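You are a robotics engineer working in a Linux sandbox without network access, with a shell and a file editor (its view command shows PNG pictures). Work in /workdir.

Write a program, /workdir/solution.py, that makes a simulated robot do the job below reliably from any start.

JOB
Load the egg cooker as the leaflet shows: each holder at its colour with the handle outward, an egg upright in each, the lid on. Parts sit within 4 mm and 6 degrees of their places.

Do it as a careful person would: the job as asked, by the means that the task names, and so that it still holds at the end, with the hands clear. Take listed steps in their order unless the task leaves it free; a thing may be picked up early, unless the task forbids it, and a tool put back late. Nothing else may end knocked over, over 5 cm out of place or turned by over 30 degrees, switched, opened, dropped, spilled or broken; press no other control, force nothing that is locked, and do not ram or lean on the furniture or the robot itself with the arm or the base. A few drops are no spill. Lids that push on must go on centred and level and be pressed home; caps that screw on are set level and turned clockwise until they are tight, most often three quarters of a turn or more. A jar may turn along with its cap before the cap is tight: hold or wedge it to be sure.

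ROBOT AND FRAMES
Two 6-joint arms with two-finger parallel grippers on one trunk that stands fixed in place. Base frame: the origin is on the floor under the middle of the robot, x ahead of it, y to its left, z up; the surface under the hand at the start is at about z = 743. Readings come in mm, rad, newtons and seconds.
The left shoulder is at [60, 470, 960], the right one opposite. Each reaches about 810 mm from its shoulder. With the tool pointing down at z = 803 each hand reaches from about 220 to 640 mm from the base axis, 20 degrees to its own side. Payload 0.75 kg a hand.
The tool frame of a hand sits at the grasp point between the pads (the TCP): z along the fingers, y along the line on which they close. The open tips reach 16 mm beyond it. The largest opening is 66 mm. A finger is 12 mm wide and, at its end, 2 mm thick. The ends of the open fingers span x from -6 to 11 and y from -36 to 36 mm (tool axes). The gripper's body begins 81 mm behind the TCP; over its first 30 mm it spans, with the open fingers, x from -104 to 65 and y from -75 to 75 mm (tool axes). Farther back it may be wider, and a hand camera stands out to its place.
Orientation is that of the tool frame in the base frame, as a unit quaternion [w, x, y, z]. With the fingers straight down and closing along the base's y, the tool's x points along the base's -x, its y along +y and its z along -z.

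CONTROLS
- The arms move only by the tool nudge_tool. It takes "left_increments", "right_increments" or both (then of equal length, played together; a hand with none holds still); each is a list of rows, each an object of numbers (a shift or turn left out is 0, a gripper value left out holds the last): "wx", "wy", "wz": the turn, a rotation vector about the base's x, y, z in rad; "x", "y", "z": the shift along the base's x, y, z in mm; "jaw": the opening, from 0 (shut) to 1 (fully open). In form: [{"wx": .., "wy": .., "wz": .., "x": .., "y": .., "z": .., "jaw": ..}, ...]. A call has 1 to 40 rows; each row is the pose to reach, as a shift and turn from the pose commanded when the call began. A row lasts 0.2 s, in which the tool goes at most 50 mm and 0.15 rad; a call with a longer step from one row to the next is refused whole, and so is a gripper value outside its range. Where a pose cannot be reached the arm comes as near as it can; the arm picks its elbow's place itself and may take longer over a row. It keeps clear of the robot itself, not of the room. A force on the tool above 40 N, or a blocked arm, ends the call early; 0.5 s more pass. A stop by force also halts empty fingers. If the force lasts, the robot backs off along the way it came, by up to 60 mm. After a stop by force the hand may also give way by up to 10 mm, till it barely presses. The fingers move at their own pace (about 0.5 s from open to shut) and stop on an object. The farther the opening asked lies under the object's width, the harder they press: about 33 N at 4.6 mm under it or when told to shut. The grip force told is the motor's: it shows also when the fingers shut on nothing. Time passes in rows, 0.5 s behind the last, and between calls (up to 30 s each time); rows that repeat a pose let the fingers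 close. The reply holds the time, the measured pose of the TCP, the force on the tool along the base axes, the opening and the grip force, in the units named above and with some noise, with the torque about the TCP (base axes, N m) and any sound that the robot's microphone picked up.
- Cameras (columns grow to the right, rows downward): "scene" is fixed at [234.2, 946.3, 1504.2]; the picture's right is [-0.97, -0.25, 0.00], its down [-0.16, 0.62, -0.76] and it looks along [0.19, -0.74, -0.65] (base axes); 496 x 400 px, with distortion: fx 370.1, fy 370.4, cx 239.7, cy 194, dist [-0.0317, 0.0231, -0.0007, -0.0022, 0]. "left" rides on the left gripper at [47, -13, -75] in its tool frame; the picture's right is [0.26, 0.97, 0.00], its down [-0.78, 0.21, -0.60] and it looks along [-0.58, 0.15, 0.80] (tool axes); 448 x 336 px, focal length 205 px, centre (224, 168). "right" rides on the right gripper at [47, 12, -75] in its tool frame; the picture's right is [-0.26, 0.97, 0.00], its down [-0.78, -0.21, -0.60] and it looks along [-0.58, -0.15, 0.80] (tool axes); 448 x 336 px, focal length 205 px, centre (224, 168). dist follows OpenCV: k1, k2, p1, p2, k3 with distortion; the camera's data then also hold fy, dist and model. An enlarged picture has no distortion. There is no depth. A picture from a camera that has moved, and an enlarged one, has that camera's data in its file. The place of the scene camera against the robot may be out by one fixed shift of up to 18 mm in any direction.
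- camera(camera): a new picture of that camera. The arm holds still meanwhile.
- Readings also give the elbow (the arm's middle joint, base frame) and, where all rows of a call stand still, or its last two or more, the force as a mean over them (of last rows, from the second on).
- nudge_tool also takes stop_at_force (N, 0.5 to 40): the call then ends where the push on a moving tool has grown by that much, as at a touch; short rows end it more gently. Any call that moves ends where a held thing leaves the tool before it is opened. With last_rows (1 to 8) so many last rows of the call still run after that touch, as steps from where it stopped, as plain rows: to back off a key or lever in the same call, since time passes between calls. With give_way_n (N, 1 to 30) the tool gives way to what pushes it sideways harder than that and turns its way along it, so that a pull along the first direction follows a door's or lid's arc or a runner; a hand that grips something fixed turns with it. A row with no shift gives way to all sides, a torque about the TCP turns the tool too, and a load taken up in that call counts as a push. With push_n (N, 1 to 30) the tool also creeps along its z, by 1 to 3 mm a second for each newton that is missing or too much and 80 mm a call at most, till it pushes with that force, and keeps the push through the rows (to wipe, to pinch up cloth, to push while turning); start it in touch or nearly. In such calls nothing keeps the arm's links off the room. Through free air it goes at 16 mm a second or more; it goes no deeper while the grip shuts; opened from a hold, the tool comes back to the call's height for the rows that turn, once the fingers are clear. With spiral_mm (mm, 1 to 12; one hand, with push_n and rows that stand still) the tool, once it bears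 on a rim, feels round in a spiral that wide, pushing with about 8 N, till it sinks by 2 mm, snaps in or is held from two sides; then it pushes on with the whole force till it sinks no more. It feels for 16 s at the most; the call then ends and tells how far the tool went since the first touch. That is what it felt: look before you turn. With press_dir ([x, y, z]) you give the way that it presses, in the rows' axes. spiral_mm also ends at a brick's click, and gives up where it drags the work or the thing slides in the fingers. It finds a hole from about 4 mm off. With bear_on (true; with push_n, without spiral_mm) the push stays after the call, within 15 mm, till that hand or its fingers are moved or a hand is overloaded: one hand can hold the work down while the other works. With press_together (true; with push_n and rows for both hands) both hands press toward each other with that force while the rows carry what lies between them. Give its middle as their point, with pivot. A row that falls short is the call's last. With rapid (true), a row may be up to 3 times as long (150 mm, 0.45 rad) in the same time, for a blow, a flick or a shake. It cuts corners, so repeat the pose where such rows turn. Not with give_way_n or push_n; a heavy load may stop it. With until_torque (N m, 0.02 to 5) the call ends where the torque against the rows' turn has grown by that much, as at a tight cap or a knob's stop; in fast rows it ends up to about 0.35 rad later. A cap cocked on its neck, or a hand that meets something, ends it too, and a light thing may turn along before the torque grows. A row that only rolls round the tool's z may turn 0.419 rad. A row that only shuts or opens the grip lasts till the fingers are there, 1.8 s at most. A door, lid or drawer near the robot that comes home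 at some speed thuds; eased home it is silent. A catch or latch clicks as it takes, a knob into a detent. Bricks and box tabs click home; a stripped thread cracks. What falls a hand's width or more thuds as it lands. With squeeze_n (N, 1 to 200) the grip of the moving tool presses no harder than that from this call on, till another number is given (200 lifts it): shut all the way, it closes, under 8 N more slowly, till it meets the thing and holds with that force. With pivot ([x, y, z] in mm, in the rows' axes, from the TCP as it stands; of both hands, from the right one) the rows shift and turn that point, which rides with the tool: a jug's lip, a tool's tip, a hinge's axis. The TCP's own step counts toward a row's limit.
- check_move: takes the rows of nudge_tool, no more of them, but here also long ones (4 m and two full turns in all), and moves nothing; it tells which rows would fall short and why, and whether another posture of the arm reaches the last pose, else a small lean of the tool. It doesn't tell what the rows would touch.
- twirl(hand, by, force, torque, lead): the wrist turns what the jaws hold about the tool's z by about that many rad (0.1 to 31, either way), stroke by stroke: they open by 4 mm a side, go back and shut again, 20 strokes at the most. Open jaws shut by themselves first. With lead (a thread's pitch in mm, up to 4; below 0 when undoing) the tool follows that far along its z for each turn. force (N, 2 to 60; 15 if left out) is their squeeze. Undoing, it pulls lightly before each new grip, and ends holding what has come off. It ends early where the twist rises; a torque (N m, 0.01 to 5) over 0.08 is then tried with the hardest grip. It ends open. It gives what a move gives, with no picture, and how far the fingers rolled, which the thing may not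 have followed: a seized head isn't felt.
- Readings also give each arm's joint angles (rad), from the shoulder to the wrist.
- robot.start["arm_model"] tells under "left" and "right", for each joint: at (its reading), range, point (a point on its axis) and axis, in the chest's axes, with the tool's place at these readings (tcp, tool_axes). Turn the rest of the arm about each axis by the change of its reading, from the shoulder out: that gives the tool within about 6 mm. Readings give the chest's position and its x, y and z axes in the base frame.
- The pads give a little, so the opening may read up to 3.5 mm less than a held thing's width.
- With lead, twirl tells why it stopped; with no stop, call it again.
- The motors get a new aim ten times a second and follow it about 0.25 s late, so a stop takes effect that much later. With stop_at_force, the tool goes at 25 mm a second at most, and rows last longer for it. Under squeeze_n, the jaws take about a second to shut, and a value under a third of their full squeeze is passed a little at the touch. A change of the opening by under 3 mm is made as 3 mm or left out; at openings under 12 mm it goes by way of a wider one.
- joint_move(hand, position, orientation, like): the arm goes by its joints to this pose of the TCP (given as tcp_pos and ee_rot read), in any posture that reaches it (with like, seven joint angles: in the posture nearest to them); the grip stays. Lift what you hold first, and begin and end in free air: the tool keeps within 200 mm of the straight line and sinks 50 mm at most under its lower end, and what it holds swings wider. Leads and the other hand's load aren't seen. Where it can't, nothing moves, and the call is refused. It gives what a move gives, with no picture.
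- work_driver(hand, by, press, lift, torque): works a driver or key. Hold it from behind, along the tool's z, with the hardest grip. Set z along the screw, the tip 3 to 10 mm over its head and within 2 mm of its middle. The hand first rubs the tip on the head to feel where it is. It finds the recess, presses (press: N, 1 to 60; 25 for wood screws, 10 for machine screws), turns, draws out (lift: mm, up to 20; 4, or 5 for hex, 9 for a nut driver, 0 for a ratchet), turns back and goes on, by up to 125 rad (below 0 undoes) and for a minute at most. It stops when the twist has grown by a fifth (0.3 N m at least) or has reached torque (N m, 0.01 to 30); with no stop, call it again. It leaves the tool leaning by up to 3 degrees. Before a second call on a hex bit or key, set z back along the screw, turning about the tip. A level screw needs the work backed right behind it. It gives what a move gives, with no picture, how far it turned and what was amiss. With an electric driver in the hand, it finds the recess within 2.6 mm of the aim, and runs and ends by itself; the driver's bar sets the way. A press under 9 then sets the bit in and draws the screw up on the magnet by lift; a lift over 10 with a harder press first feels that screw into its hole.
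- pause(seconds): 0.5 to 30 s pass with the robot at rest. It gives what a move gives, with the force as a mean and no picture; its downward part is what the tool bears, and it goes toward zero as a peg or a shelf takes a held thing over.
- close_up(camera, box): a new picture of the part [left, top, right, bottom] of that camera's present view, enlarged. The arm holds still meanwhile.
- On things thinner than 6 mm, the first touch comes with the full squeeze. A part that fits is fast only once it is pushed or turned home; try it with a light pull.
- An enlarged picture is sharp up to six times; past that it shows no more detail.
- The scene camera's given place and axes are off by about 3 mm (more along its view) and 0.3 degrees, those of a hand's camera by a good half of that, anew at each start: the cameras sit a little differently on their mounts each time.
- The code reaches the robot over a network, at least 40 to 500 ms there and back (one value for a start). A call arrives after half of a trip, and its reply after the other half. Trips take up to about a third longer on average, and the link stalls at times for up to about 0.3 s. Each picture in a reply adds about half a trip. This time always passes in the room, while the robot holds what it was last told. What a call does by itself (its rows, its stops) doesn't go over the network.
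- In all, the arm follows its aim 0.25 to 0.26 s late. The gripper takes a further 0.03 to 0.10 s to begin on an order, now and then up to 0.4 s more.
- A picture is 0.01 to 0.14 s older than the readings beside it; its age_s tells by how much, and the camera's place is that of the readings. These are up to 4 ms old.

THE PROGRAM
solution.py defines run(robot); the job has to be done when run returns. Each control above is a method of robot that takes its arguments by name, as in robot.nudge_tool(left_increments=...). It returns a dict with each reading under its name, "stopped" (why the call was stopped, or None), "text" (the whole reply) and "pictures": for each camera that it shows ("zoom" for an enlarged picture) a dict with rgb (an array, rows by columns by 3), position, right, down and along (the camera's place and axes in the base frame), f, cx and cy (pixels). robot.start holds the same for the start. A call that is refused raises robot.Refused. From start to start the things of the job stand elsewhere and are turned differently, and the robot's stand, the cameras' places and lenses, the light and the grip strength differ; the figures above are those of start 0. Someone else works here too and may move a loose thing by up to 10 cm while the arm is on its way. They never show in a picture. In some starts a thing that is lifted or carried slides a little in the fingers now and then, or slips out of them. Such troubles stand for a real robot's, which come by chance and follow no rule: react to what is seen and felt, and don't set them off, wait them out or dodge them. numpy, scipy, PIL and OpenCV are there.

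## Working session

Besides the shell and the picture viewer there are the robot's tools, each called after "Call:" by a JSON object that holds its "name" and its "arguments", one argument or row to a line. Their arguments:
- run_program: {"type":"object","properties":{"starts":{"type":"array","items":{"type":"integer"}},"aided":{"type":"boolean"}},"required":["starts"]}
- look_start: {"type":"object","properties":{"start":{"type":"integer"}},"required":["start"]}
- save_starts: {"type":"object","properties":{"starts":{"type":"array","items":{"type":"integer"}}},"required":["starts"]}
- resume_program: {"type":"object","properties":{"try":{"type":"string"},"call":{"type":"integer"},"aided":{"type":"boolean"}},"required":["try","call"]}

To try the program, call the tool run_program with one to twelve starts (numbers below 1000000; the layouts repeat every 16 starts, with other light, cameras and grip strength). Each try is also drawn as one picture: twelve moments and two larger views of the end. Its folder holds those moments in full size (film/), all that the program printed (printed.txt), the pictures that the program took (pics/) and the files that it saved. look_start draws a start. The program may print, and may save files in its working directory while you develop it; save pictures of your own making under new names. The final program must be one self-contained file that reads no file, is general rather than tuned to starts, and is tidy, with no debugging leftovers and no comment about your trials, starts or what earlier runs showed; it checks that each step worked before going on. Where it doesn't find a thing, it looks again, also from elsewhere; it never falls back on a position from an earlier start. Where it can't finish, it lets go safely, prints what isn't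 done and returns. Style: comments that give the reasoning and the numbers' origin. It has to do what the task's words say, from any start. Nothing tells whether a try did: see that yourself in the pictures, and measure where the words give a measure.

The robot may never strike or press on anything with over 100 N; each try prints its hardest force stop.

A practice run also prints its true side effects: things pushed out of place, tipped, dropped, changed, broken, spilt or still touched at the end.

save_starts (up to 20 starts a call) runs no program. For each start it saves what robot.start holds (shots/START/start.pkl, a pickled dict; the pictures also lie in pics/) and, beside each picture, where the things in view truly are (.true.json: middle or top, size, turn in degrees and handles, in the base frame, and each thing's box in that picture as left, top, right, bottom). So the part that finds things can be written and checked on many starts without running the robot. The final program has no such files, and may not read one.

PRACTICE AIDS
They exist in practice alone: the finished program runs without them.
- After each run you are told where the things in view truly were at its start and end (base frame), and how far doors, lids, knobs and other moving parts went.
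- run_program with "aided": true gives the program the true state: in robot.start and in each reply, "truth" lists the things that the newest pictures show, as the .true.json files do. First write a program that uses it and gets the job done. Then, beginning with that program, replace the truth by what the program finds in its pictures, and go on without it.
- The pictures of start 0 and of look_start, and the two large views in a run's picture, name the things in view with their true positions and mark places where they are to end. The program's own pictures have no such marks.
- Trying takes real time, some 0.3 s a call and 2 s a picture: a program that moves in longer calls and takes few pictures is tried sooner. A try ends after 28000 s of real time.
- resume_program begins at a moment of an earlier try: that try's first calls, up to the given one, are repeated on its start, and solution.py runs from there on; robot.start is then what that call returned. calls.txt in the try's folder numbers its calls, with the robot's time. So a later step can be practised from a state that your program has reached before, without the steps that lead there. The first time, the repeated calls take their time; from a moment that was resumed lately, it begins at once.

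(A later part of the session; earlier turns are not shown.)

```bash
cd /workdir && cat parts/8_transfer.py parts/9_job.py
```

```text
# ------------------------------------------------------------------------------- moving things

EGG_SQUEEZE = 12    # twenty times an egg's weight, and well under what cracks a shell


class Transfer:
    """One arm's handling of one thing, from the grasp to the release."""

    def __init__(self, lookout, arm, thing, start):
        self.lookout, self.planner, self.world = lookout, lookout.planner, lookout.world
        self.arm, self.thing = arm, thing
        self.place, self.turn = start, np.eye(4)    # whence the thing comes, later where it goes

    def grasp(self, hold, width):
        """Go to the thing, looking on the way whether it is still there, and shut the fingers."""
        arm, thing = self.arm, self.thing
        gap = self.planner.widest_gap(arm, thing, thing.pose @ hold, width)
        arm.hold = hold  # DEBUG

        def way():
            return self.planner.way_back(arm, thing.pose @ hold)

        self.planner.travel(arm, arm.inverse(way()[-1]), width + gap)
        for steps in ([3, 2], [1], []):
            self.check_table(arm.look())
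            if steps:
                arm.follow(arm.inverse(way()[steps]), 20)
        arm.settle(way()[1], TIP[None], gap / 6)
        arm.follow(arm.inverse(way()[:1]), 8)
        for tries_left in (2, 1, 0):
            # A finger that meets a standing egg 1 mm early rolls it by over 2 degrees.
            arm.settle(way()[0], TIP[None], 1.2, way()[0][:3, 1] * (thing.shape is EGG))
            debug_say("at grasp", untwist(inv(way()[0]) @ arm.tool.pose) / doubt(1, 1, 1, 1))  # DEBUG
            arm.grip(0, squeeze_n=EGG_SQUEEZE if thing.shape is EGG else 200)
            debug_say("closed", arm.opening, untwist(inv(way()[0]) @ arm.tool.pose) / doubt(1, 1, 1, 1), debug_truth(arm, thing) if thing.shape is EGG else "")  # DEBUG
            # The arm may creep while the fingers shut, and leave them too near an edge.
            if norm((inv(way()[0]) @ arm.tool.pose)[:3:2, 3]) < 3.5 or not tries_left:
                break
            arm.grip(width + NARROW_GAP)
        if not max(width - 6, width / 2) < arm.opening < width + 3:
            raise Trouble(f"the fingers shut to {arm.opening} mm instead of on the {thing}")
        tips = arm.tool.pose @ shift(*TIP)      # the fingers have centred the thing between them
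        off_centre = (inv(tips) @ way()[0] @ shift(*TIP))[1, 3]
        thing.attach(arm.tool, shift(*-off_centre * tips[:3, 1]) @ thing.pose)
        thing.loosen(np.r_[1, 0.3, 1, np.full(3, 1.5 * DEG)], tips)
        arm.held = thing

    def check_table(self, view):
        """Make sure that nobody has moved the thing or one of its neighbours."""
        thing, world = self.thing, self.world
        doubtful = [other for other in self.lookout.take_in(view, thing)
                    if other.parent is world.table and other.shape in GRASPS
                    and norm(other.middle - thing.middle) < 150]
        if world.share_in_view(view, thing) > 0.3:
            doubtful.insert(0, thing)
        for other in doubtful:
            seen = world.observe(view, other, nudged=True) or self.seen_from_afar(other)
            if not seen and other.parent is world.table:
                world.forget(other)
                raise Trouble(f"the {other} is no longer where it was")

    def seen_from_afar(self, thing):
        return self.lookout.confirm(self.lookout.overview(thing.surroundings(12), 2), thing)

    def check_hold(self, thorough=False):
        """Measure how the thing sits in the fingers, since it may have slid."""
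        arm, thing = self.arm, self.thing
        thing.loosen(SLIDE / 6, arm.tool.pose @ shift(*TIP))
        seen = self.lookout.confirm(arm.look(), thing)
        if thorough or not seen:
            seen |= self.seen_from_afar(thing)
        debug_say("in hand", seen, arm.opening, untwist(arm.hold @ thing.local) / doubt(1, 1, 1, 1), debug_truth(arm, thing) if thorough else "")  # DEBUG
        return seen

    def lift(self):
        arm = self.arm
        arm.follow(arm.nearest_joints(self.planner.way_up(arm, arm.tool.pose, self.place)[1:]), 12)
        if not self.check_hold():
            raise Trouble(f"the {self.thing} is not seen in the hand")

    def costs(self, place):
        """The cost of each turn with which the thing, as it is held, can be left at the place."""
        return self.planner.access(self.arm, self.thing, place, inv(self.thing.local)[None],
                                   np.array([self.arm.opening]))[:, 0]

    def aim_at(self, place):
        # Of turns that are equally good, take the one that is nearest.
        swing = norm(untwist(inv(place.pose @ place.turns()) @ self.thing.pose)[:, 3:], axis=1)
        costs = self.costs(place) + 0.02 * swing
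        debug_say("put costs", costs.min())  # DEBUG
        if not np.isfinite(costs.min()):
            raise Trouble(f"the {self.thing} does not fit its place as it is held")
        self.place, self.turn = place, place.turns()[costs.argmin()]

    def tool(self, rise=0.0):
        """The tool's pose that holds the thing so far above its place."""
        x, y, _ = np.multiply.outer(self.place.mouth, np.greater(rise, 5))
        return shift(x, y, rise) @ self.place.pose @ self.turn @ inv(self.thing.local)

    def height(self):
        return self.thing.pose[2, 3] - self.place.pose[2, 3]

    def move_to(self, rise, pace):
        heights = np.linspace(self.height(), rise, 2 + int(abs(self.height() - rise) / 10))[1:]
        self.arm.follow(self.arm.inverse(self.tool(heights)), pace)
        debug_say("down", rise, self.place.error(self.thing), self.arm.reply[self.arm.side + "_wrist_force"])  # DEBUG

    def steady(self, rise):
        self.arm.settle(self.tool(rise), moved(self.thing.local, self.thing.shape.corners[::2]), 1.2)
        debug_say("hover", self.place.error(self.thing))  # DEBUG

    def put(self, place):
        """Carry the thing over the place and lower it into it; where it catches, try again."""
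        arm = self.arm
        self.aim_at(place)
        self.planner.travel(arm, arm.inverse(self.planner.way_up(arm, self.tool(), place)[-1]))
        self.check_hold(thorough=True)
        self.aim_at(place)
        arm.follow(arm.inverse(self.planner.way_up(arm, self.tool(), place)[:0:-1]), 12)
        for _ in range(4):
            self.check_hold(thorough=True)
            if self.enter() and self.touch_down():
                return self.release()
            self.move_to(place.depth + 8, 8)
        raise Trouble(f"the {self.thing} does not go down into its place")

    def set_right(self, place):
        """Correct a thing that is in its place already, without taking it out."""
        self.aim_at(place)
        if not self.touch_down():
            raise Trouble(f"the {self.thing} does not go down into its place")
        self.release()

    def enter(self):
        """Lower the thing past the edge at which a close fit begins."""
        depth = self.place.depth
        self.steady(depth + 6)
        if depth > 15:
            self.move_to(depth - 12, 5)
            self.check_hold()
            if self.height() > depth - 6 or norm(self.place.error(self.thing)[3:5]) > 3:
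                return False
            self.move_to(6, 8)
        return True

    def touch_down(self):
        self.steady(4)
        if self.thing.shape is EGG and not self.place.in_cooker:
            # Dragged along the table by 2 mm an egg tips over, so it is let go just above it.
            for rise in (1.5, 1, 0.5, 0):
                if self.height() > 1.8:
                    self.move_to(rise, 3)
        else:
            self.move_to(0, 3)
            for depth in (2.5, 4.5, 7):     # until the thing stays behind the command
                self.arm.press(self.tool(), depth)
                debug_say("press", depth, self.place.error(self.thing), self.arm.reply[self.arm.side + "_wrist_force"])  # DEBUG
                if self.height() > 2.2 - depth:
                    break
        return self.height() < (5 if self.place.in_cooker else 9)

    def let_go(self, support):
        """Open the fingers as wide as there is room for."""
        arm, thing = self.arm, self.thing
        arm.held = None
        thing.attach(support, thing.pose)
        thing.loosen(doubt(1.5, 1.5, 2, 2), shift(*thing.middle))
        arm.grip(arm.opening + self.planner.widest_gap(arm, thing, arm.tool.pose, arm.opening))

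    def come_to_rest(self):
        """Expect what the place does to a thing that is let go: a ring centres, a floor levels.

        The lid is left to be measured in full, since a rib on the rim would tilt it only little.
        """
        thing, place = self.thing, self.place
        local = inv(place.pose) @ thing.pose
        if thing.shape is EGG and place.in_cooker:
            thing.attach(place.parent, place.pose)
            thing.loosen(doubt(0.4, 0.4, 4, 0), place.pose @ shift(z=EGG_WAIST - 3))
        elif thing.shape is not LID and tilt_of(place.pose) < 1:
            thing.attach(place.parent, place.pose @ flat(*local[:2, 3], 0, yaw_of(local)))
            thing.loosen(doubt(2.5, 0.3, 1.5 if thing.shape is EGG else 0.1, 2))

    def release(self):
        """Let go, draw back, and see whether the thing has stayed."""
        arm, thing = self.arm, self.thing
        debug_say("before release", debug_truth(arm, thing) if thing.shape is EGG else "")  # DEBUG
        self.let_go(self.place.parent)
        self.come_to_rest()
        way = arm.nearest_joints(self.planner.way_back(arm, arm.tool.pose))
        arm.follow(way[1:3], 10)
        seen = self.lookout.confirm(arm.look(), thing)
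        arm.follow(way[3:], 20)
        debug_say("left", seen, self.place.error(thing), debug_truth(arm, thing))  # DEBUG
        if not seen and not self.lookout.look_again(thing):
            raise Trouble(f"the {thing} did not stay where it was put")

    def abandon(self):
        """After a trouble: put down what the hand still holds, and get clear."""
        arm, thing, place = self.arm, self.thing, self.place
        if arm.held:
            arm.grip(0)
            if arm.opening > 2:
                return self.set_aside()
            arm.held = None
            if place.in_cooker and norm(place.error(thing)[:2]) < 15:   # it may have fallen in
                thing.attach(place.parent, place.pose @ self.turn)
                thing.loosen(doubt(3, 3, 6, 3), shift(*thing.middle))
                self.get_clear()
                return self.lookout.look_again(thing)
            self.world.forget(thing)
        self.get_clear()

    def set_aside(self):
        """Lift the thing straight out and put it on the table, standing or else lying."""
        arm = self.arm
        rise = self.planner.cruise() - self.thing.surroundings(0)[:, 2].min()
        if rise > 0:
            arm.follow(arm.nearest_joints(shift(z=np.linspace(0, rise, 8)[1:]) @ arm.tool.pose), 12)
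        self.check_hold(thorough=True)
        for place in self.planner.stops(self.thing):
            if np.isfinite(self.costs(place).min()):
                return self.put(place)
        raise Trouble(f"there is no place to set the {self.thing} down")

    def get_clear(self):
        arm = self.arm
        if arm.tool.pose[2, 3] < self.planner.cruise() + 10:
            arm.grip(arm.opening + NARROW_GAP)
            arm.follow(arm.nearest_joints(self.planner.way_back(arm, arm.tool.pose)[1:]), 15)

    def give_up(self):
        """As a last resort, lower the thing where it is until something bears it, and let go."""
        arm = self.arm
        if arm.held:
            drop = self.thing.surroundings(0)[:, 2].min() - self.world.height
            with contextlib.suppress(Trouble):
                for tool in shift(z=-np.arange(0, drop + 3, 3)) @ arm.tool.pose:
                    arm.follow(arm.nearest_joints(tool[None]), 3)
                    if arm.tool.pose[2, 3] > tool[2, 3] + 4:
                        break
            self.let_go(self.world.table)
        self.get_clear()


# ------------------------------------------------------------------------------------- the job

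# A step is a kind of part and a colour.  The leaflet orders the stages, but not the steps within
# one.  Holders stay in the later stages because their neighbours and the eggs may nudge them.
HOLDERS, EGGS = ([(shape, colour) for colour in COLOURS] for shape in (HOLDER, EGG))
STAGES = [[(GUARD, None)], [(GRID, None)], HOLDERS[:3], HOLDERS, HOLDERS + EGGS, [(LID, None)]]
# The share of the tolerance beyond which a part is taken up, for each round over a stage.  The
# first rounds keep a quarter for the error of measuring; the later ones are for mishaps.
ROUNDS = (0.75, 0.75, 0.75, 1, 1, 1.25, 1.25, 1.25)


class Job:
    def __init__(self, robot):
        self.world = World()
        self.arms = [Arm(robot, self.world, side) for side in ("left", "right")]
        self.planner = Planner(self.world, self.arms)
        self.lookout = Lookout(robot, self.planner)
        self.cells = {}         # colour: the cell at its mark
        self.transfer = None    # the one that is under way

    @property
    def cooker(self):
        if not self.world.all(COOKER):
            raise Trouble("the cooker is not found")
        return self.world.all(COOKER)[0]

    def prepare(self):
        """Swing the arms out of the view, high over all things, and find those."""
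        for arm in self.arms:
            arm.take_over()
        for arm in self.arms:
            self.attempt(arm.follow, [np.r_[arm.joints[0], arm.parked[1:]], arm.parked], 35)
        self.attempt(self.lookout.survey)
        for _ in range(3):
            self.attempt(self.study_cooker)
            if self.cells:
                return self.attempt(self.lookout.search)
        raise Trouble("it is not known which holder goes where")

    def study_cooker(self):
        """Read the marks, and learn each arm's errors, from five pictures by each hand."""
        votes = np.zeros((6, 6))
        for arm in self.arms[::-1]:
            for view in self.lookout.tour(self.cooker.pose[:3, 3] + (0, 0, RIM), 5, [arm]):
                self.lookout.take_in(view)
                votes += self.lookout.read_marks(view, self.cooker)
        pairs = linear_sum_assignment(votes, maximize=True)
        debug_say("cooker", self.cooker.pose[:3, 3], yaw_of(self.cooker.pose) / DEG, votes[pairs], pairs[1])  # DEBUG
        if np.count_nonzero(votes[pairs]) < 5:
            raise Trouble("the marks on the rim cannot be read")
        self.cells = {COLOURS[colour]: CELLS[cell] for colour, cell in zip(*pairs)}

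    def part(self, shape, colour):
        """The part for a step, or None if none is known."""
        parts = self.world.all(shape)
        if shape is HOLDER:
            parts = [part for part in parts if part.colour == colour]
        if shape is EGG:
            holder = self.part(HOLDER, colour)
            parts = [part for part in parts if part.parent in (self.world.table, holder)]
        # An egg that is in this holder already; or else the nearest, since it may bar the others.
        return min(parts, default=None, key=lambda part: (
            part.parent is self.world.table, part.tries,
            min(norm(part.middle - arm.shoulder) for arm in self.arms)))

    def loaded(self, shape, colour):
        """The step's part if it is in the cooker, or else None."""
        part = self.part(shape, colour)
        return part if part and part.in_cooker else None

    def seat(self, shape, colour):
        """The place that the leaflet shows for a part."""
        floor = FLOOR + GUARD_PLATE
        if shape is GUARD:      # its feet are set in, so the close fit begins at the plate
            return Place(shape, self.cooker, shift(z=FLOOR), RIM - FLOOR - 8)
        if shape is GRID:
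            return Place(shape, self.cooker, shift(z=floor), RIM - floor)
        if shape is LID:        # it passes between the handles
            return Place(shape, self.cooker, shift(z=RIM - LID_RIB), 48)
        if shape is HOLDER:
            x, side = self.cells[colour]
            outward = flat(x, side * ROW, floor, (side - 1) * np.pi / 2)
            return Place(shape, self.cooker, outward, GRID_WALL)
        if not self.loaded(HOLDER, colour):
            raise Trouble("the holder for this egg is not in the cooker")
        # An egg keeps away from the handle's stem for as long as it can.
        return Place(shape, self.loaded(HOLDER, colour), shift(z=EGG_IN_RING), 6, (0, -7, 0))

    def goal(self, shape, colour):
        """The place to aim for.  The grid has 2.5 mm of play in the cooker, and a holder 2 mm in
        the grid: it enters its cell in the middle and then uses most of that toward its seat."""
        place, grid = self.seat(shape, colour), self.loaded(GRID, None)
        if shape is HOLDER and grid:
            middle = flat(*grid.local[:2, 3], 0, wrapped(yaw_of(grid.local), np.pi)) @ place.local
            toward = np.clip((place.local - middle)[:3, 3], -1.5, 1.5)
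            place.local, place.mouth = shift(*toward) @ middle, self.cooker.pose[:3, :3] @ -toward
        return place

    def misfit(self, step):
        """How much of the tolerance of 4 mm and 6 degrees the step's part uses up."""
        part = self.loaded(*step)
        if not part:
            return np.inf
        error = self.seat(*step).error(part)
        return max(norm(error[:3]) / 4, norm(error[3:]) / 6)

    def place_of(self, thing, goal):
        """The thing's present place, with the depth from which it has to be lifted straight."""
        if thing.parent is goal.parent:
            return Place(thing.shape, thing.parent, thing.local, goal.depth)
        raised = thing.shape is EGG and thing.pose[2, 3] > self.world.height + EGG_IN_BOARD / 2
        return Place(thing.shape, thing.parent, thing.local, 10 * raised)

    def bring(self, step):
        """Bring a part to its place, by way of the table where one grasp does not serve."""
        thing, goal = self.part(*step), self.goal(*step)
        if not thing:
            raise Trouble(f"{self.describe(step)} is not found")
        thing.tries += 1
        for _ in range(6):
            start = self.place_of(thing, goal)
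            arm, grasp, target = self.planner.first_leg(thing, start, goal)
            self.transfer = Transfer(self.lookout, arm, thing, start)
            self.transfer.grasp(grasp["pose"], grasp["width"])
            if target is goal and norm(goal.error(thing)[:3]) < 6:
                self.transfer.set_right(goal)
            else:
                self.transfer.lift()
                self.transfer.put(target)
            self.transfer = None
            debug_save(self)  # DEBUG
            if target is goal:
                debug_say("misfit", self.describe(step), round(self.misfit(step), 2), self.seat(*step).error(thing))  # DEBUG
                return
        raise Trouble(f"the {thing} gets no nearer to its place")

    def review(self, stage):
        """Measure anew, from three sides, how the parts of a stage sit."""
        for part in filter(None, (self.loaded(*step) for step in stage)):
            part.loosen(doubt(0, 0, 1, 0) if part.shape is EGG else doubt(1, 0, 0, 1),
                        shift(*part.middle))
        for view in self.lookout.tour(self.cooker.pose[:3, 3] + (0, 0, RIM), 3):
            self.lookout.take_in(view)
        for step in stage:  # DEBUG
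            debug_say("review", self.describe(step), round(self.misfit(step), 2), self.loaded(*step) and self.seat(*step).error(self.loaded(*step)))  # DEBUG

    def recover(self):
        """Free the hand, find out anew where things are, and look closely at the doubtful ones."""
        if self.transfer:
            self.transfer.abandon()
            self.transfer = None
        settled = [thing for thing in self.world.things
                   if not thing.tries or thing.parent is not self.world.table]
        self.lookout.survey()
        self.lookout.search()
        for spot in [thing.middle for thing in self.world.things if thing not in settled]:
            for view in self.lookout.tour(spot, 3):
                self.lookout.take_stock(view, spot)

    def attempt(self, action, *arguments):
        """Carry out an action, and recover if it meets with trouble."""
        for _ in range(5):
            try:
                return action(*arguments)
            except Trouble as trouble:
                print("Trouble:", trouble)
                debug_say("TROUBLE", trouble)  # DEBUG
                action, arguments = self.recover, ()
        raise Trouble("one trouble follows another")

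    def load(self):
        for stage in STAGES:
            if debug_skip(self, stage): continue  # DEBUG
            for allowed in ROUNDS:
                allowed /= 2 if stage[0][0] is GRID else 1     # the holders inherit its error
                amiss = [step for step in stage if self.misfit(step) > allowed]
                if not amiss:
                    break
                for step in amiss:
                    self.attempt(self.bring, step)
                self.attempt(self.review, stage)
            if max(map(self.misfit, stage)) > 2.5:
                raise Trouble("nothing more may go in while a part is out of its place")

    def describe(self, step):
        shape, colour = step
        return f"the {NAMES[shape]}" + (f" for the {colour} mark" if colour else "")

    def finish(self):
        """Leave the hands empty and clear, and tell what is not done."""
        try:
            if self.transfer:
                self.transfer.give_up()
            self.planner.park()
        except Trouble as trouble:
            print("Not parked:", trouble)
        steps = dict.fromkeys(itertools.chain(*STAGES))
        undone = [self.describe(step) for step in steps if self.misfit(step) > 1]
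        print("Not in place: " + ", ".join(undone) if undone else "The egg cooker is loaded.")
        debug_end(self)  # DEBUG


def run(robot):
    job = Job(robot)
    try:
        job.prepare()
        debug_save(job)  # DEBUG
        job.load()
    except Trouble as trouble:
        print("Giving up:", trouble)
    job.finish()
```

```bash
cd /workdir && cat parts/6_plan.py parts/7_look.py
```

```text
# ------------------------------------------------------------------------------------ planning

def pinch(tips, width, azimuths, cost=0.0, beyond=0.0, leans=range(-78, 79, 6), rolls=(0,)):
    """Grasps round one place of the finger tips' middle: records of tool pose, width and cost.

    The fingers close along one of the `azimuths` and reach `beyond` that place.  The tool leans
    about the closing line by one of the `leans`, and across it by one of the `rolls` (degrees).
    """
    azimuth, lean, roll = lattice(azimuths, leans, rolls).T * DEG
    grasps = np.zeros(len(lean), [("pose", float, (4, 4)), ("width", float), ("cost", float)])
    grasps["pose"] = (shift(*tips) @ about("z", azimuth) @ about("x", roll)
                      @ about("y", np.pi + lean) @ shift(z=beyond) @ shift(*-TIP))
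    grasps["width"] = width
    grasps["cost"] = cost + np.minimum((lean / (40 * DEG)) ** 2, 4) + (roll / (18 * DEG)) ** 2
    return grasps


def by_the_tips(shape, pinches):
    """Those of the grasps in which nothing but the finger tips touches the thing."""
    grasps = np.concatenate(pinches)
    skin = moved(grasps["pose"], hand_skin(grasps["width"] + 10))
    return grasps[shape.distance(skin.reshape(-1, 3)).reshape(len(grasps), -1).min(1) > 1.5]


GRASPS = {shape: by_the_tips(shape, pinches) for shape, pinches in {
    GUARD: [pinch((0, 0, 20), 4, [0]), pinch((0, 0, 22), 44, [90], 3)],
    GRID: [pinch((0, 0, 36), 4, [0]), pinch((0, 0, 40), 44, [90], 3, 4)]
    + [pinch((11 * side, 0, 41), 4, [0], 2) for side in SIDES],
    # A handle's broad faces give the safer hold: its narrow ones are mostly rounding.
    HOLDER: [pinch(KNOB - (0, 0, 2), 12, [0, 180], 0, 4),
             pinch(KNOB - (0, 0, 2), 18, [90, 270], 1.5, 4)],
    LID: [pinch((0, 0, 24), 22, range(0, 180, 15), 0, 4)],
    EGG: [pinch((0, 0, EGG_WAIST), 43, [0], 0, 5),
          pinch((0, 0, EGG_WAIST + 1), 43, [0], 1, 2, range(-48, 49, 6), range(-12, 13, 6))],
}.items()}
# Spare grasps for tight spots: a grid by a pair of its walls; a holder by its plates, or its handle
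# higher up or a little askew; an egg aslant and above its waist, for a far corner cell.
SPARE_GRASPS = {shape: by_the_tips(shape, pinches) for shape, pinches in {
    GRID: [pinch((35 * side, 37, 14), 16, [90, 270], 6) for side in SIDES]
    + [pinch((68, 0, 14), 24, [0, 180], 6)],
    HOLDER: [pinch((0, 0, RING - 1), 50, range(0, 360, 90), 5, 3, range(-180, 180, 10))]
    + [pinch(KNOB + (0, 0, up), width, np.add(faces, skew), cost + abs(skew) / 3, 4)
       for width, faces, cost in ((12, (0, 180), 1.5), (18, (90, 270), 3))
       for up, skew in ((4, 0), (0, -6), (0, 6))],
    EGG: [pinch((0, 0, EGG_WAIST + up), width, [0], cost, beyond, leans, rolls)
          for cost, up, beyond in ((2, 2, -1), (3, 3, -3), (4.5, 4, -4.5), (7, 5.5, -6))
          for width, leans, rolls in ((43, range(-48, 49, 6), range(-12, 13, 3)),
                                      (45, range(-15, 16, 3), np.r_[-36:-14:3, 15:37:3]))],
}.items()}
WIDE_GAP, NARROW_GAP = 24.0, 6.0    # fingers wider than a thing: with room enough, and at least
REGRASP = 2.5   # what setting a thing down and taking it anew costs in itself


class Place:
    """Where a thing stands or is to stand, relative to the frame that carries it.

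    The last `depth` mm of the way there are a close fit, whose mouth may be set off a little.
    Above them the thing keeps `aside`.
    """

    def __init__(self, shape, parent, local, depth=0.0, aside=(0, 0, 0)):
        self.shape, self.parent, self.local, self.depth = shape, parent, local, depth
        self.in_cooker = isinstance(parent, Thing)
        self.gap = NARROW_GAP * (1 if self.in_cooker else 2)
        self.mouth, self.aside = np.zeros(3), parent.pose[:3, :3] @ aside
        under = PEDESTAL.high[0] + 15 - moved(self.pose, shape.corners)[:, 0].min()
        self.aside[0] += max(under, 0)

    @property
    def pose(self):
        return self.parent.pose @ self.local

    def turns(self):
        """The turns about z with which the thing stands there just as well."""
        step = self.shape.period or (5 if self.in_cooker else 15) * DEG
        return about("z", np.arange(0, 359 * DEG, step))

    def error(self, thing):
        """How far the thing's middle is from its place there, in mm, and its turn in degrees."""
        middle = shift(z=self.shape.high[2] / 2)
        pose = inv(self.pose @ middle) @ thing.pose @ middle
        yaw = wrapped(yaw_of(pose), self.shape.period) if self.shape.period else 0
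        return untwist(pose @ about("z", yaw - yaw_of(pose))) / doubt(1, 1, 1, 1)


class Planner:
    """Chooses grasps and ways that the arms can reach and that keep clear of all known things."""

    def __init__(self, world, arms):
        self.world, self.arms = world, arms

    def others(self, thing):
        return [other for other in self.world.things if thing not in (other, other.parent)]

    def cruise(self):
        """The height at which things pass over all but the leaflet, even over those not yet found."""
        unknown = (HOLDER if self.world.all(LEAFLET) else LEAFLET).high[2] + self.world.height
        held = [arm.held for arm in self.arms]
        return 22 + max([unknown] + [thing.surroundings(0)[:, 2].max() for thing in self.world.things
                                     if thing.shape is not LEAFLET and thing not in held])

    def way_up(self, arm, tools, place):
        """The tool poses along which a held thing leaves its place: [..., step, pose]."""
        first = place.depth + 10
        last = max(self.cruise() - place.pose[2, 3], first + 12)
        rises = np.r_[0, first, np.linspace(first + 8, last, 5)]
        aside = np.outer(rises > first, place.aside)
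        poses = shift(aside[:, 0], aside[:, 1], rises) @ tools[..., None, :, :]
        poses[..., 2:, :, :] = arm.drawn_in(poses[..., 2:, :, :], REACH + (4 if arm.held else 0))
        return poses

    def way_back(self, arm, tools):
        """The tool poses along which the empty hand leaves a grasp: back, then up."""
        back = tools[..., None, :, :] @ shift(z=-np.array([0.0, 20, 45]))
        last = back[..., 2:, :, :]
        rise = np.maximum(self.cruise() + 20 - last[..., 2, 3], 20) * (0.4, 1)
        return np.concatenate([back, arm.drawn_in(shift(z=rise) @ last)], -3)

    def access(self, arm, thing, place, holds, widths):
        """The cost of taking or leaving the thing at the place: [turn, hold].

        Once the thing is in the hand, the reserves that the plan kept may be used up.
        """
        reserve, least = (0.2, -3) if arm.held else (1, -1)
        tools = place.pose @ place.turns()[:, None] @ holds
        costs, others = np.full(tools.shape[:2], np.inf), self.others(thing)
        turn, hold = np.nonzero(arm.allows(arm.inverse(tools), reserve))
        if not len(turn):
            return costs
        back, up = self.way_back(arm, tools[turn, hold]), self.way_up(arm, tools[turn, hold], place)
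        joints = arm.inverse(np.concatenate([back, up], 1))
        gaps = np.repeat([place.gap, 0], [back.shape[1], up.shape[1]])
        room = np.where(arm.allows(joints, reserve).all(1), 25.0, -np.inf)
        for step, gap in enumerate(gaps):
            alive = np.flatnonzero(room > least)
            for some in (alive[k:k + 400] for k in range(0, len(alive), 400)):  # to save memory
                room[some] = np.minimum(
                    room[some], arm.room(joints[some, step], widths[hold[some]] + gap, others))
        # Where the arm has to draw in as it lifts, the thing needs room beside its straight way.
        poses = up[:, 2:] @ inv(holds)[hold, None]
        sway = norm(poses[..., :2, 3] - place.pose[:2, 3] - place.aside[:2], axis=-1)
        check = (sway > 1) & (room > least)[:, None]
        if check.any():
            check[check] = clearance(moved(poses[check], thing.shape.skin), others) < 6 + least
            room[check.any(1)] = -np.inf
        # The hand follows its path to within about 3 mm, so coming closer than 8 mm has a cost.
        costs[turn, hold] = np.where(room > least, (np.maximum(8 - room, 0) / 3.6) ** 3, np.inf)
        return costs

    def options(self, thing, place, grasps):
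        """The cost of each grasp at the place, and the best turn for it: [arm, grasp] each."""
        costs = np.array([self.access(arm, thing, place, grasps["pose"], grasps["width"])
                          for arm in self.arms])
        return costs.min(1) + grasps["cost"] / 2, costs.argmin(1)

    def grasps_for(self, thing, places):
        """The usual grasps, and the best of the spare ones where the usual ones do poorly."""
        grasps, spare = GRASPS[thing.shape], SPARE_GRASPS.get(thing.shape)
        for place in places:
            if spare is not None and self.options(thing, place, grasps)[0].min() > 4:
                costs = self.options(thing, place, spare)[0].min(0)
                grasps = np.concatenate([grasps, spare[np.argsort(costs)[:30]]])
        return grasps

    def widest_gap(self, arm, thing, tool, width):
        """How much wider than the thing the fingers have room to open at a grasp."""
        gaps, others = np.linspace(NARROW_GAP, WIDE_GAP, 7), self.others(thing)
        joints = arm.inverse(self.way_back(arm, tool)[:3])
        roomy = [arm.room(joints, width + gap, others).min() > 3 for gap in gaps]
        return max(gaps[np.logical_and.accumulate(roomy)], default=NARROW_GAP)

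    def blindness(self, arm, shape, grasps):
        """A cost for each grasp in which the hand's camera sees too little to aim the thing."""
        if shape is EGG:    # it sits right before the camera in every grasp
            return np.zeros(len(grasps))
        camera = arm.camera
        view = View(np.zeros((*camera.size[::-1], 3)), camera.focal, camera.centre, camera)
        arm.hide(view, grasps["width"][0])
        seen = [len(view.visible(shape, pose, [])) for pose in inv(grasps["pose"] @ camera.local)]
        return (np.maximum(90 - np.array(seen), 0) / 22) ** 2

    def free_spots(self, thing):
        """A few roomy spots on the table at which the thing can be set down and taken anew."""
        others, radius = self.others(thing), norm(thing.shape.high - thing.shape.low) / 2
        spots = lattice(np.arange(200, 620, 15), np.arange(-450, 600, 15), [self.world.height])
        room = clearance(spots[:, None] + lattice([0], [0], (3, 20, 60, 100)), others, 200) - radius
        reaches = np.array([norm(spots[:, :2] - arm.shoulder[:2], axis=1) for arm in self.arms])
        chosen = []
        for reach in [reaches.max(0)] * 3 + [reaches.min(0)] * 2:   # for both arms, then for either
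            cost = (np.maximum(reach - 540, 0) + 2 * np.maximum(60 - room, 0)
                    + 0.05 * norm(spots - thing.pose[:3, 3], axis=1))
            cost[room < 15] = np.inf
            for spot in chosen:
                cost[norm(spots - spot, axis=1) < 55] = np.inf
            if np.isfinite(cost.min()):
                chosen.append(spots[cost.argmin()])
        return chosen

    def stops(self, thing):
        """Places on the table for the thing: upright, and lying too if it lies now."""
        rests = thing.shape.rests
        lying = max(rests, key=lambda rest: rest[2, :3] @ thing.pose[2, :3])
        for spot in self.free_spots(thing):
            for yaw in np.arange(0, 360, 30) * DEG:
                if yaw < (thing.shape.period or 1e-3):
                    yield Place(thing.shape, self.world.table, flat(*spot[:2], 0, yaw))
                if lying is not rests[0]:
                    yield Place(thing.shape, self.world.table, flat(*spot[:2], 0, yaw) @ lying)

    def first_leg(self, thing, start, goal):
        """How to move the thing next: the arm, the grasp, and the goal or a place on the way."""
        grasps = self.grasps_for(thing, (start, goal))
        taking, turns = self.options(thing, start, grasps)
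        blind = [self.blindness(arm, thing.shape, grasps) for arm in self.arms]
        places, leaving = [goal], self.options(thing, goal, grasps)[0][None] + blind
        costs = taking + leaving
        for stop in self.stops(thing):
            if not costs.min() > taking.min() + leaving[0].min() + REGRASP + 1:
                break
            places.append(stop)
            leaving = np.vstack([leaving, self.options(thing, stop, grasps)[0][None]])
            onward = np.r_[0, np.full(len(places) - 1, np.inf)][:, None, None]
            for _ in range(3):  # the cost from each stop on, by way of up to three in all
                legs = leaving[1:] + (leaving + onward).min(0)
                onward[1:] = REGRASP + legs.min((1, 2), keepdims=True)
            costs = taking + leaving + onward
        if not np.isfinite(costs.min()):
            debug_say("no way", taking.min(1), leaving[0].min(1))  # DEBUG
            raise Trouble(f"no hand can bring the {thing} to its place")
        target, arm, index = np.unravel_index(costs.argmin(), costs.shape)
        grasp = grasps[index].copy()
        debug_plan(self, thing, taking, leaving, costs, places, target, arm, grasp)  # DEBUG
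        grasp["pose"] = start.turns()[turns[arm, index]] @ grasp["pose"]
        return self.arms[arm], grasp, places[target]

    def route(self, arm, goal):
        """Joint angles to pass on the way to `goal`, so that the hand and its load stay clear."""
        others, ends = self.others(arm.held), np.array([arm.joints, goal])
        routes = [[arm.joints, goal]]
        for rise, reach in lattice((30, 70, 130), (REACH, 520, 440)):
            raised = arm.inverse(arm.drawn_in(shift(z=rise) @ arm.forward(ends)[0], reach))
            routes.append([arm.joints, *np.clip(raised, LOWEST + RESERVE, HIGHEST - RESERVE), goal])
        rooms = []
        for route in routes:
            joints = np.vstack([np.linspace(a, b, 3 + int(np.abs(b - a) @ (30, 30, 25, 12, 12, 6)))
                                for a, b in zip(route, route[1:])])
            room = arm.room(joints, 66.0, others)
            if arm.held:
                skin = moved(arm.forward(joints)[0] @ arm.held.local, arm.held.shape.skin)
                room = np.minimum.reduce([room, clearance(skin, others),
                                          skin[..., 2].min(1) - self.world.height])
            rooms.append(room.min())
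            if rooms[-1] > min(18, room[0] - 2, room[-1] - 2):
                return route[1:]
        if max(rooms) < 4:
            raise Trouble(f"the {arm.side} arm has no clear way")
        return routes[int(np.argmax(rooms))][1:]

    def viewpoints(self, arm, point):
        """Safe joint angles at which the hand's camera sees the point above its fingers."""
        azimuth, lean, roll, distance = lattice(
            np.arange(0, 360, 30) * DEG, np.array([12, 28, 44, 58]) * DEG,
            np.arange(0, 360, 45) * DEG, (240, 330, 440)).T
        eyes = shift(*point) @ about("z", azimuth) @ about("y", np.pi - lean) @ shift(z=-distance)
        tools = eyes @ about("z", roll) @ about("x", -20 * DEG) @ inv(arm.camera.local)
        joints = arm.inverse(tools)
        x, y, z = tools[:, :3, 3].T     # the hand stays over the table and away from its shoulder
        good = (arm.allows(joints) & (z > self.cruise() + 40) & (tools[:, 2, 2] < -0.5) & (x > 200)
                & (np.abs(y) < 680) & (norm(tools[:, :2, 3] - arm.shoulder[:2], axis=1) > 220))
        if good.any():
            good[good] = arm.room(joints[good], 66.0, self.world.things) >= 25
        for thing in self.world.all(COOKER) + self.world.all(LEAFLET):
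            back = inv(thing.pose)
            good &= ~thing.shape.hides(moved(back, eyes[:, :3, 3]), moved(back, point)[0], 0)
        costs = distance / 100 + 3 * lean + np.abs(joints[:, 5]) / 2
        return joints[good][np.argsort(costs[good], kind="stable")]

    def park(self, but=None):
        for arm in self.arms:
            if arm is not but and norm(arm.joints - arm.parked) > 0.3:
                arm.follow(self.route(arm, arm.parked), 36)

    def travel(self, arm, joints, opening=None):
        self.park(but=arm)
        arm.follow(self.route(arm, joints), 25 if arm.held else 36, opening)


# ------------------------------------------------------------------------------------- looking

WANTED = {COOKER: 1, LEAFLET: 1, GUARD: 1, GRID: 1, LID: 1, BOARD: 1, EGG: 6, HOLDER: 6}
CELLS = [(x, side) for side in SIDES for x in COLUMNS]
COLOURS = ("black", "white", "blue", "green", "yellow", "red")  # as the leaflet takes them
SPOTS = lattice(np.arange(230, 860, 40), np.arange(-560, 780, 40), [0])     # for searching


class Lookout:
    """Finds the things and keeps track of them, with the scene's and the hands' cameras."""

    def __init__(self, robot, planner):
        self.planner, self.world, self.arms = planner, planner.world, planner.arms
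        self.scene = Camera(robot, "scene", self.world.belief, None, doubt(10, 10, 0.3, 0.3))
        self.unseen = np.ones(len(SPOTS))   # the chance that a thing there has been overlooked

    def overview(self, points, per_mm):
        """The scene camera's picture of the points, without what the arms hide."""
        view = self.scene.view(points, per_mm)
        for arm in self.arms:
            arm.hide(view)
        return view

    def tour(self, point, count, arms=None):
        """Pictures of a point by the nearest hand, from postures that differ widely."""
        for arm in sorted(arms or self.arms, key=lambda arm: norm(arm.shoulder - point)):
            postures = self.planner.viewpoints(arm, point)
            postures = postures[np.abs(postures[:, 5]) < 2.4]
            if len(postures):
                novelty = np.full(len(postures), np.inf)
                for _ in range(count):
                    posture = postures[novelty.argmax()]
                    novelty = np.minimum(novelty, norm(postures - posture, axis=1))
                    self.planner.travel(arm, posture, 66)
                    yield arm.look()
                return

    def take_in(self, view, but=None):
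        """Correct the estimates by all that a picture shows; returns what it should show but
        does not."""
        absent = []
        for thing in self.planner.others(but):
            share = self.world.share_in_view(view, thing) if thing.shape is not LEAFLET else 0
            seen = share > 0.2 and self.world.observe(view, thing)
            per_mm = view.focal / norm(thing.middle - view.camera.pose[:3, 3])
            if not seen and share > 0.7 and per_mm > 0.4:
                debug_say("absent", thing, round(share, 2), round(norm(view.camera.pose[:3, 3] - thing.middle)))  # DEBUG
                absent.append(thing)
        return absent

    def confirm(self, view, thing):
        """Whether the thing is seen.  What is round it comes first, since that fixes the camera."""
        self.take_in(view, thing)
        return self.world.observe(view, thing, nudged=True)

    def look_again(self, thing):
        """Look for the thing from other sides, and forget it if it is not there.

        Only the table is searched for forgotten things, so in the cooker each look is wider.
        """
        for view in self.tour(thing.middle, 6 if thing.in_cooker else 2):
            if self.confirm(view, thing):
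                return True
            thing.loosen(thing.in_cooker * doubt(4, 5, 10, 6), shift(*thing.middle))
        self.world.forget(thing)
        return False

    def read_marks(self, view, cooker):
        """The colours that a picture shows on the rim, as votes: [colour, cell]."""
        pose, blockers = inv(view.camera.pose) @ cooker.pose, self.world.blockers(view, cooker)
        names = []
        for x, side in CELLS:
            mark, metal = (view.colour(moved(pose @ shift(x, side * MARK_ROW, RIM),
                                             lattice(along, (-2, 2), [0])), blockers)
                           for along in ((-10, -3, 3, 10), (-28, -23, 23, 28)))
            names.append(colour_name(mark, metal))
        return np.array([[name == colour for name in names] for colour in COLOURS])

    def missing(self):
        return [shape for shape, count in WANTED.items() if len(self.world.all(shape)) < count]

    def take_stock(self, view, spot=None):
        """Round a spot, or else everywhere: forget what has gone, and find what is missing."""
        world = self.world
        area = WORK_AREA if spot is None else np.r_[spot[:2] - 190, spot[:2] + 190]
        for thing in self.take_in(view):
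            inside = (thing.middle[:2] > area[:2]).all() and (thing.middle[:2] < area[2:]).all()
            loose = thing.parent is world.table and thing.shape is not COOKER
            if inside and loose and not world.observe(view, thing, nudged=True):
                world.forget(thing)
        for shape in self.missing():
            world.discover(view, shape, WANTED[shape] - len(world.all(shape)), area)
        plain = ((SPOTS[:, :2] - 30 > area[:2]) & (SPOTS[:, :2] + 30 < area[2:])).all(1)
        for corner in lattice((-25, 25), (-25, 25), [world.height + 10]):
            plain &= view.shows(SPOTS + corner, world)
        self.unseen[plain] *= 0.2

    def survey(self):
        self.planner.park()
        self.unseen[:] = 1
        heights = self.world.height + np.array([-8, 157])
        self.take_stock(self.overview(lattice(WORK_AREA[::2], WORK_AREA[1::2], heights), 1.0))

    def likely_spots(self):
        """How likely each spot is to hold a missing thing, before any looking."""
        spots = SPOTS + (0, 0, self.world.height + 30)
        gaps = clearance(spots[:, None], self.world.things, 300)
        middle = np.mean([thing.middle for thing in self.world.things] + [spots.mean(0)], 0)
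        chances = np.exp(-norm((spots - middle) / (300, 500, np.inf), axis=1) ** 2)
        hints = [self.world.vacated[shape] for shape in self.missing() if shape in self.world.vacated]
        hints += [board.middle for board in self.world.all(BOARD) if EGG in self.missing()]
        for hint in hints:
            chances += 8 * np.exp(-(norm(spots - hint, axis=1) / 130) ** 2)
        return chances * (gaps > 5)

    def search(self):
        """Look with the hands for what is still missing."""
        nearness = np.exp(-(norm(SPOTS[:, None] - SPOTS, axis=2) / 70) ** 2)
        for _ in range(14):
            if not self.missing():
                break
            best = (nearness @ (self.unseen * self.likely_spots())).argmax()
            spot = SPOTS[best] + (0, 0, self.world.height + 20)
            debug_say("search", spot, [NAMES[s] for s in self.missing()])  # DEBUG
            self.unseen[nearness[best] > 0.4] *= 0.3    # even if no hand gets a view of it
            for view in self.tour(spot, 2):
                self.take_stock(view, spot)
                if not self.missing():
                    break
```

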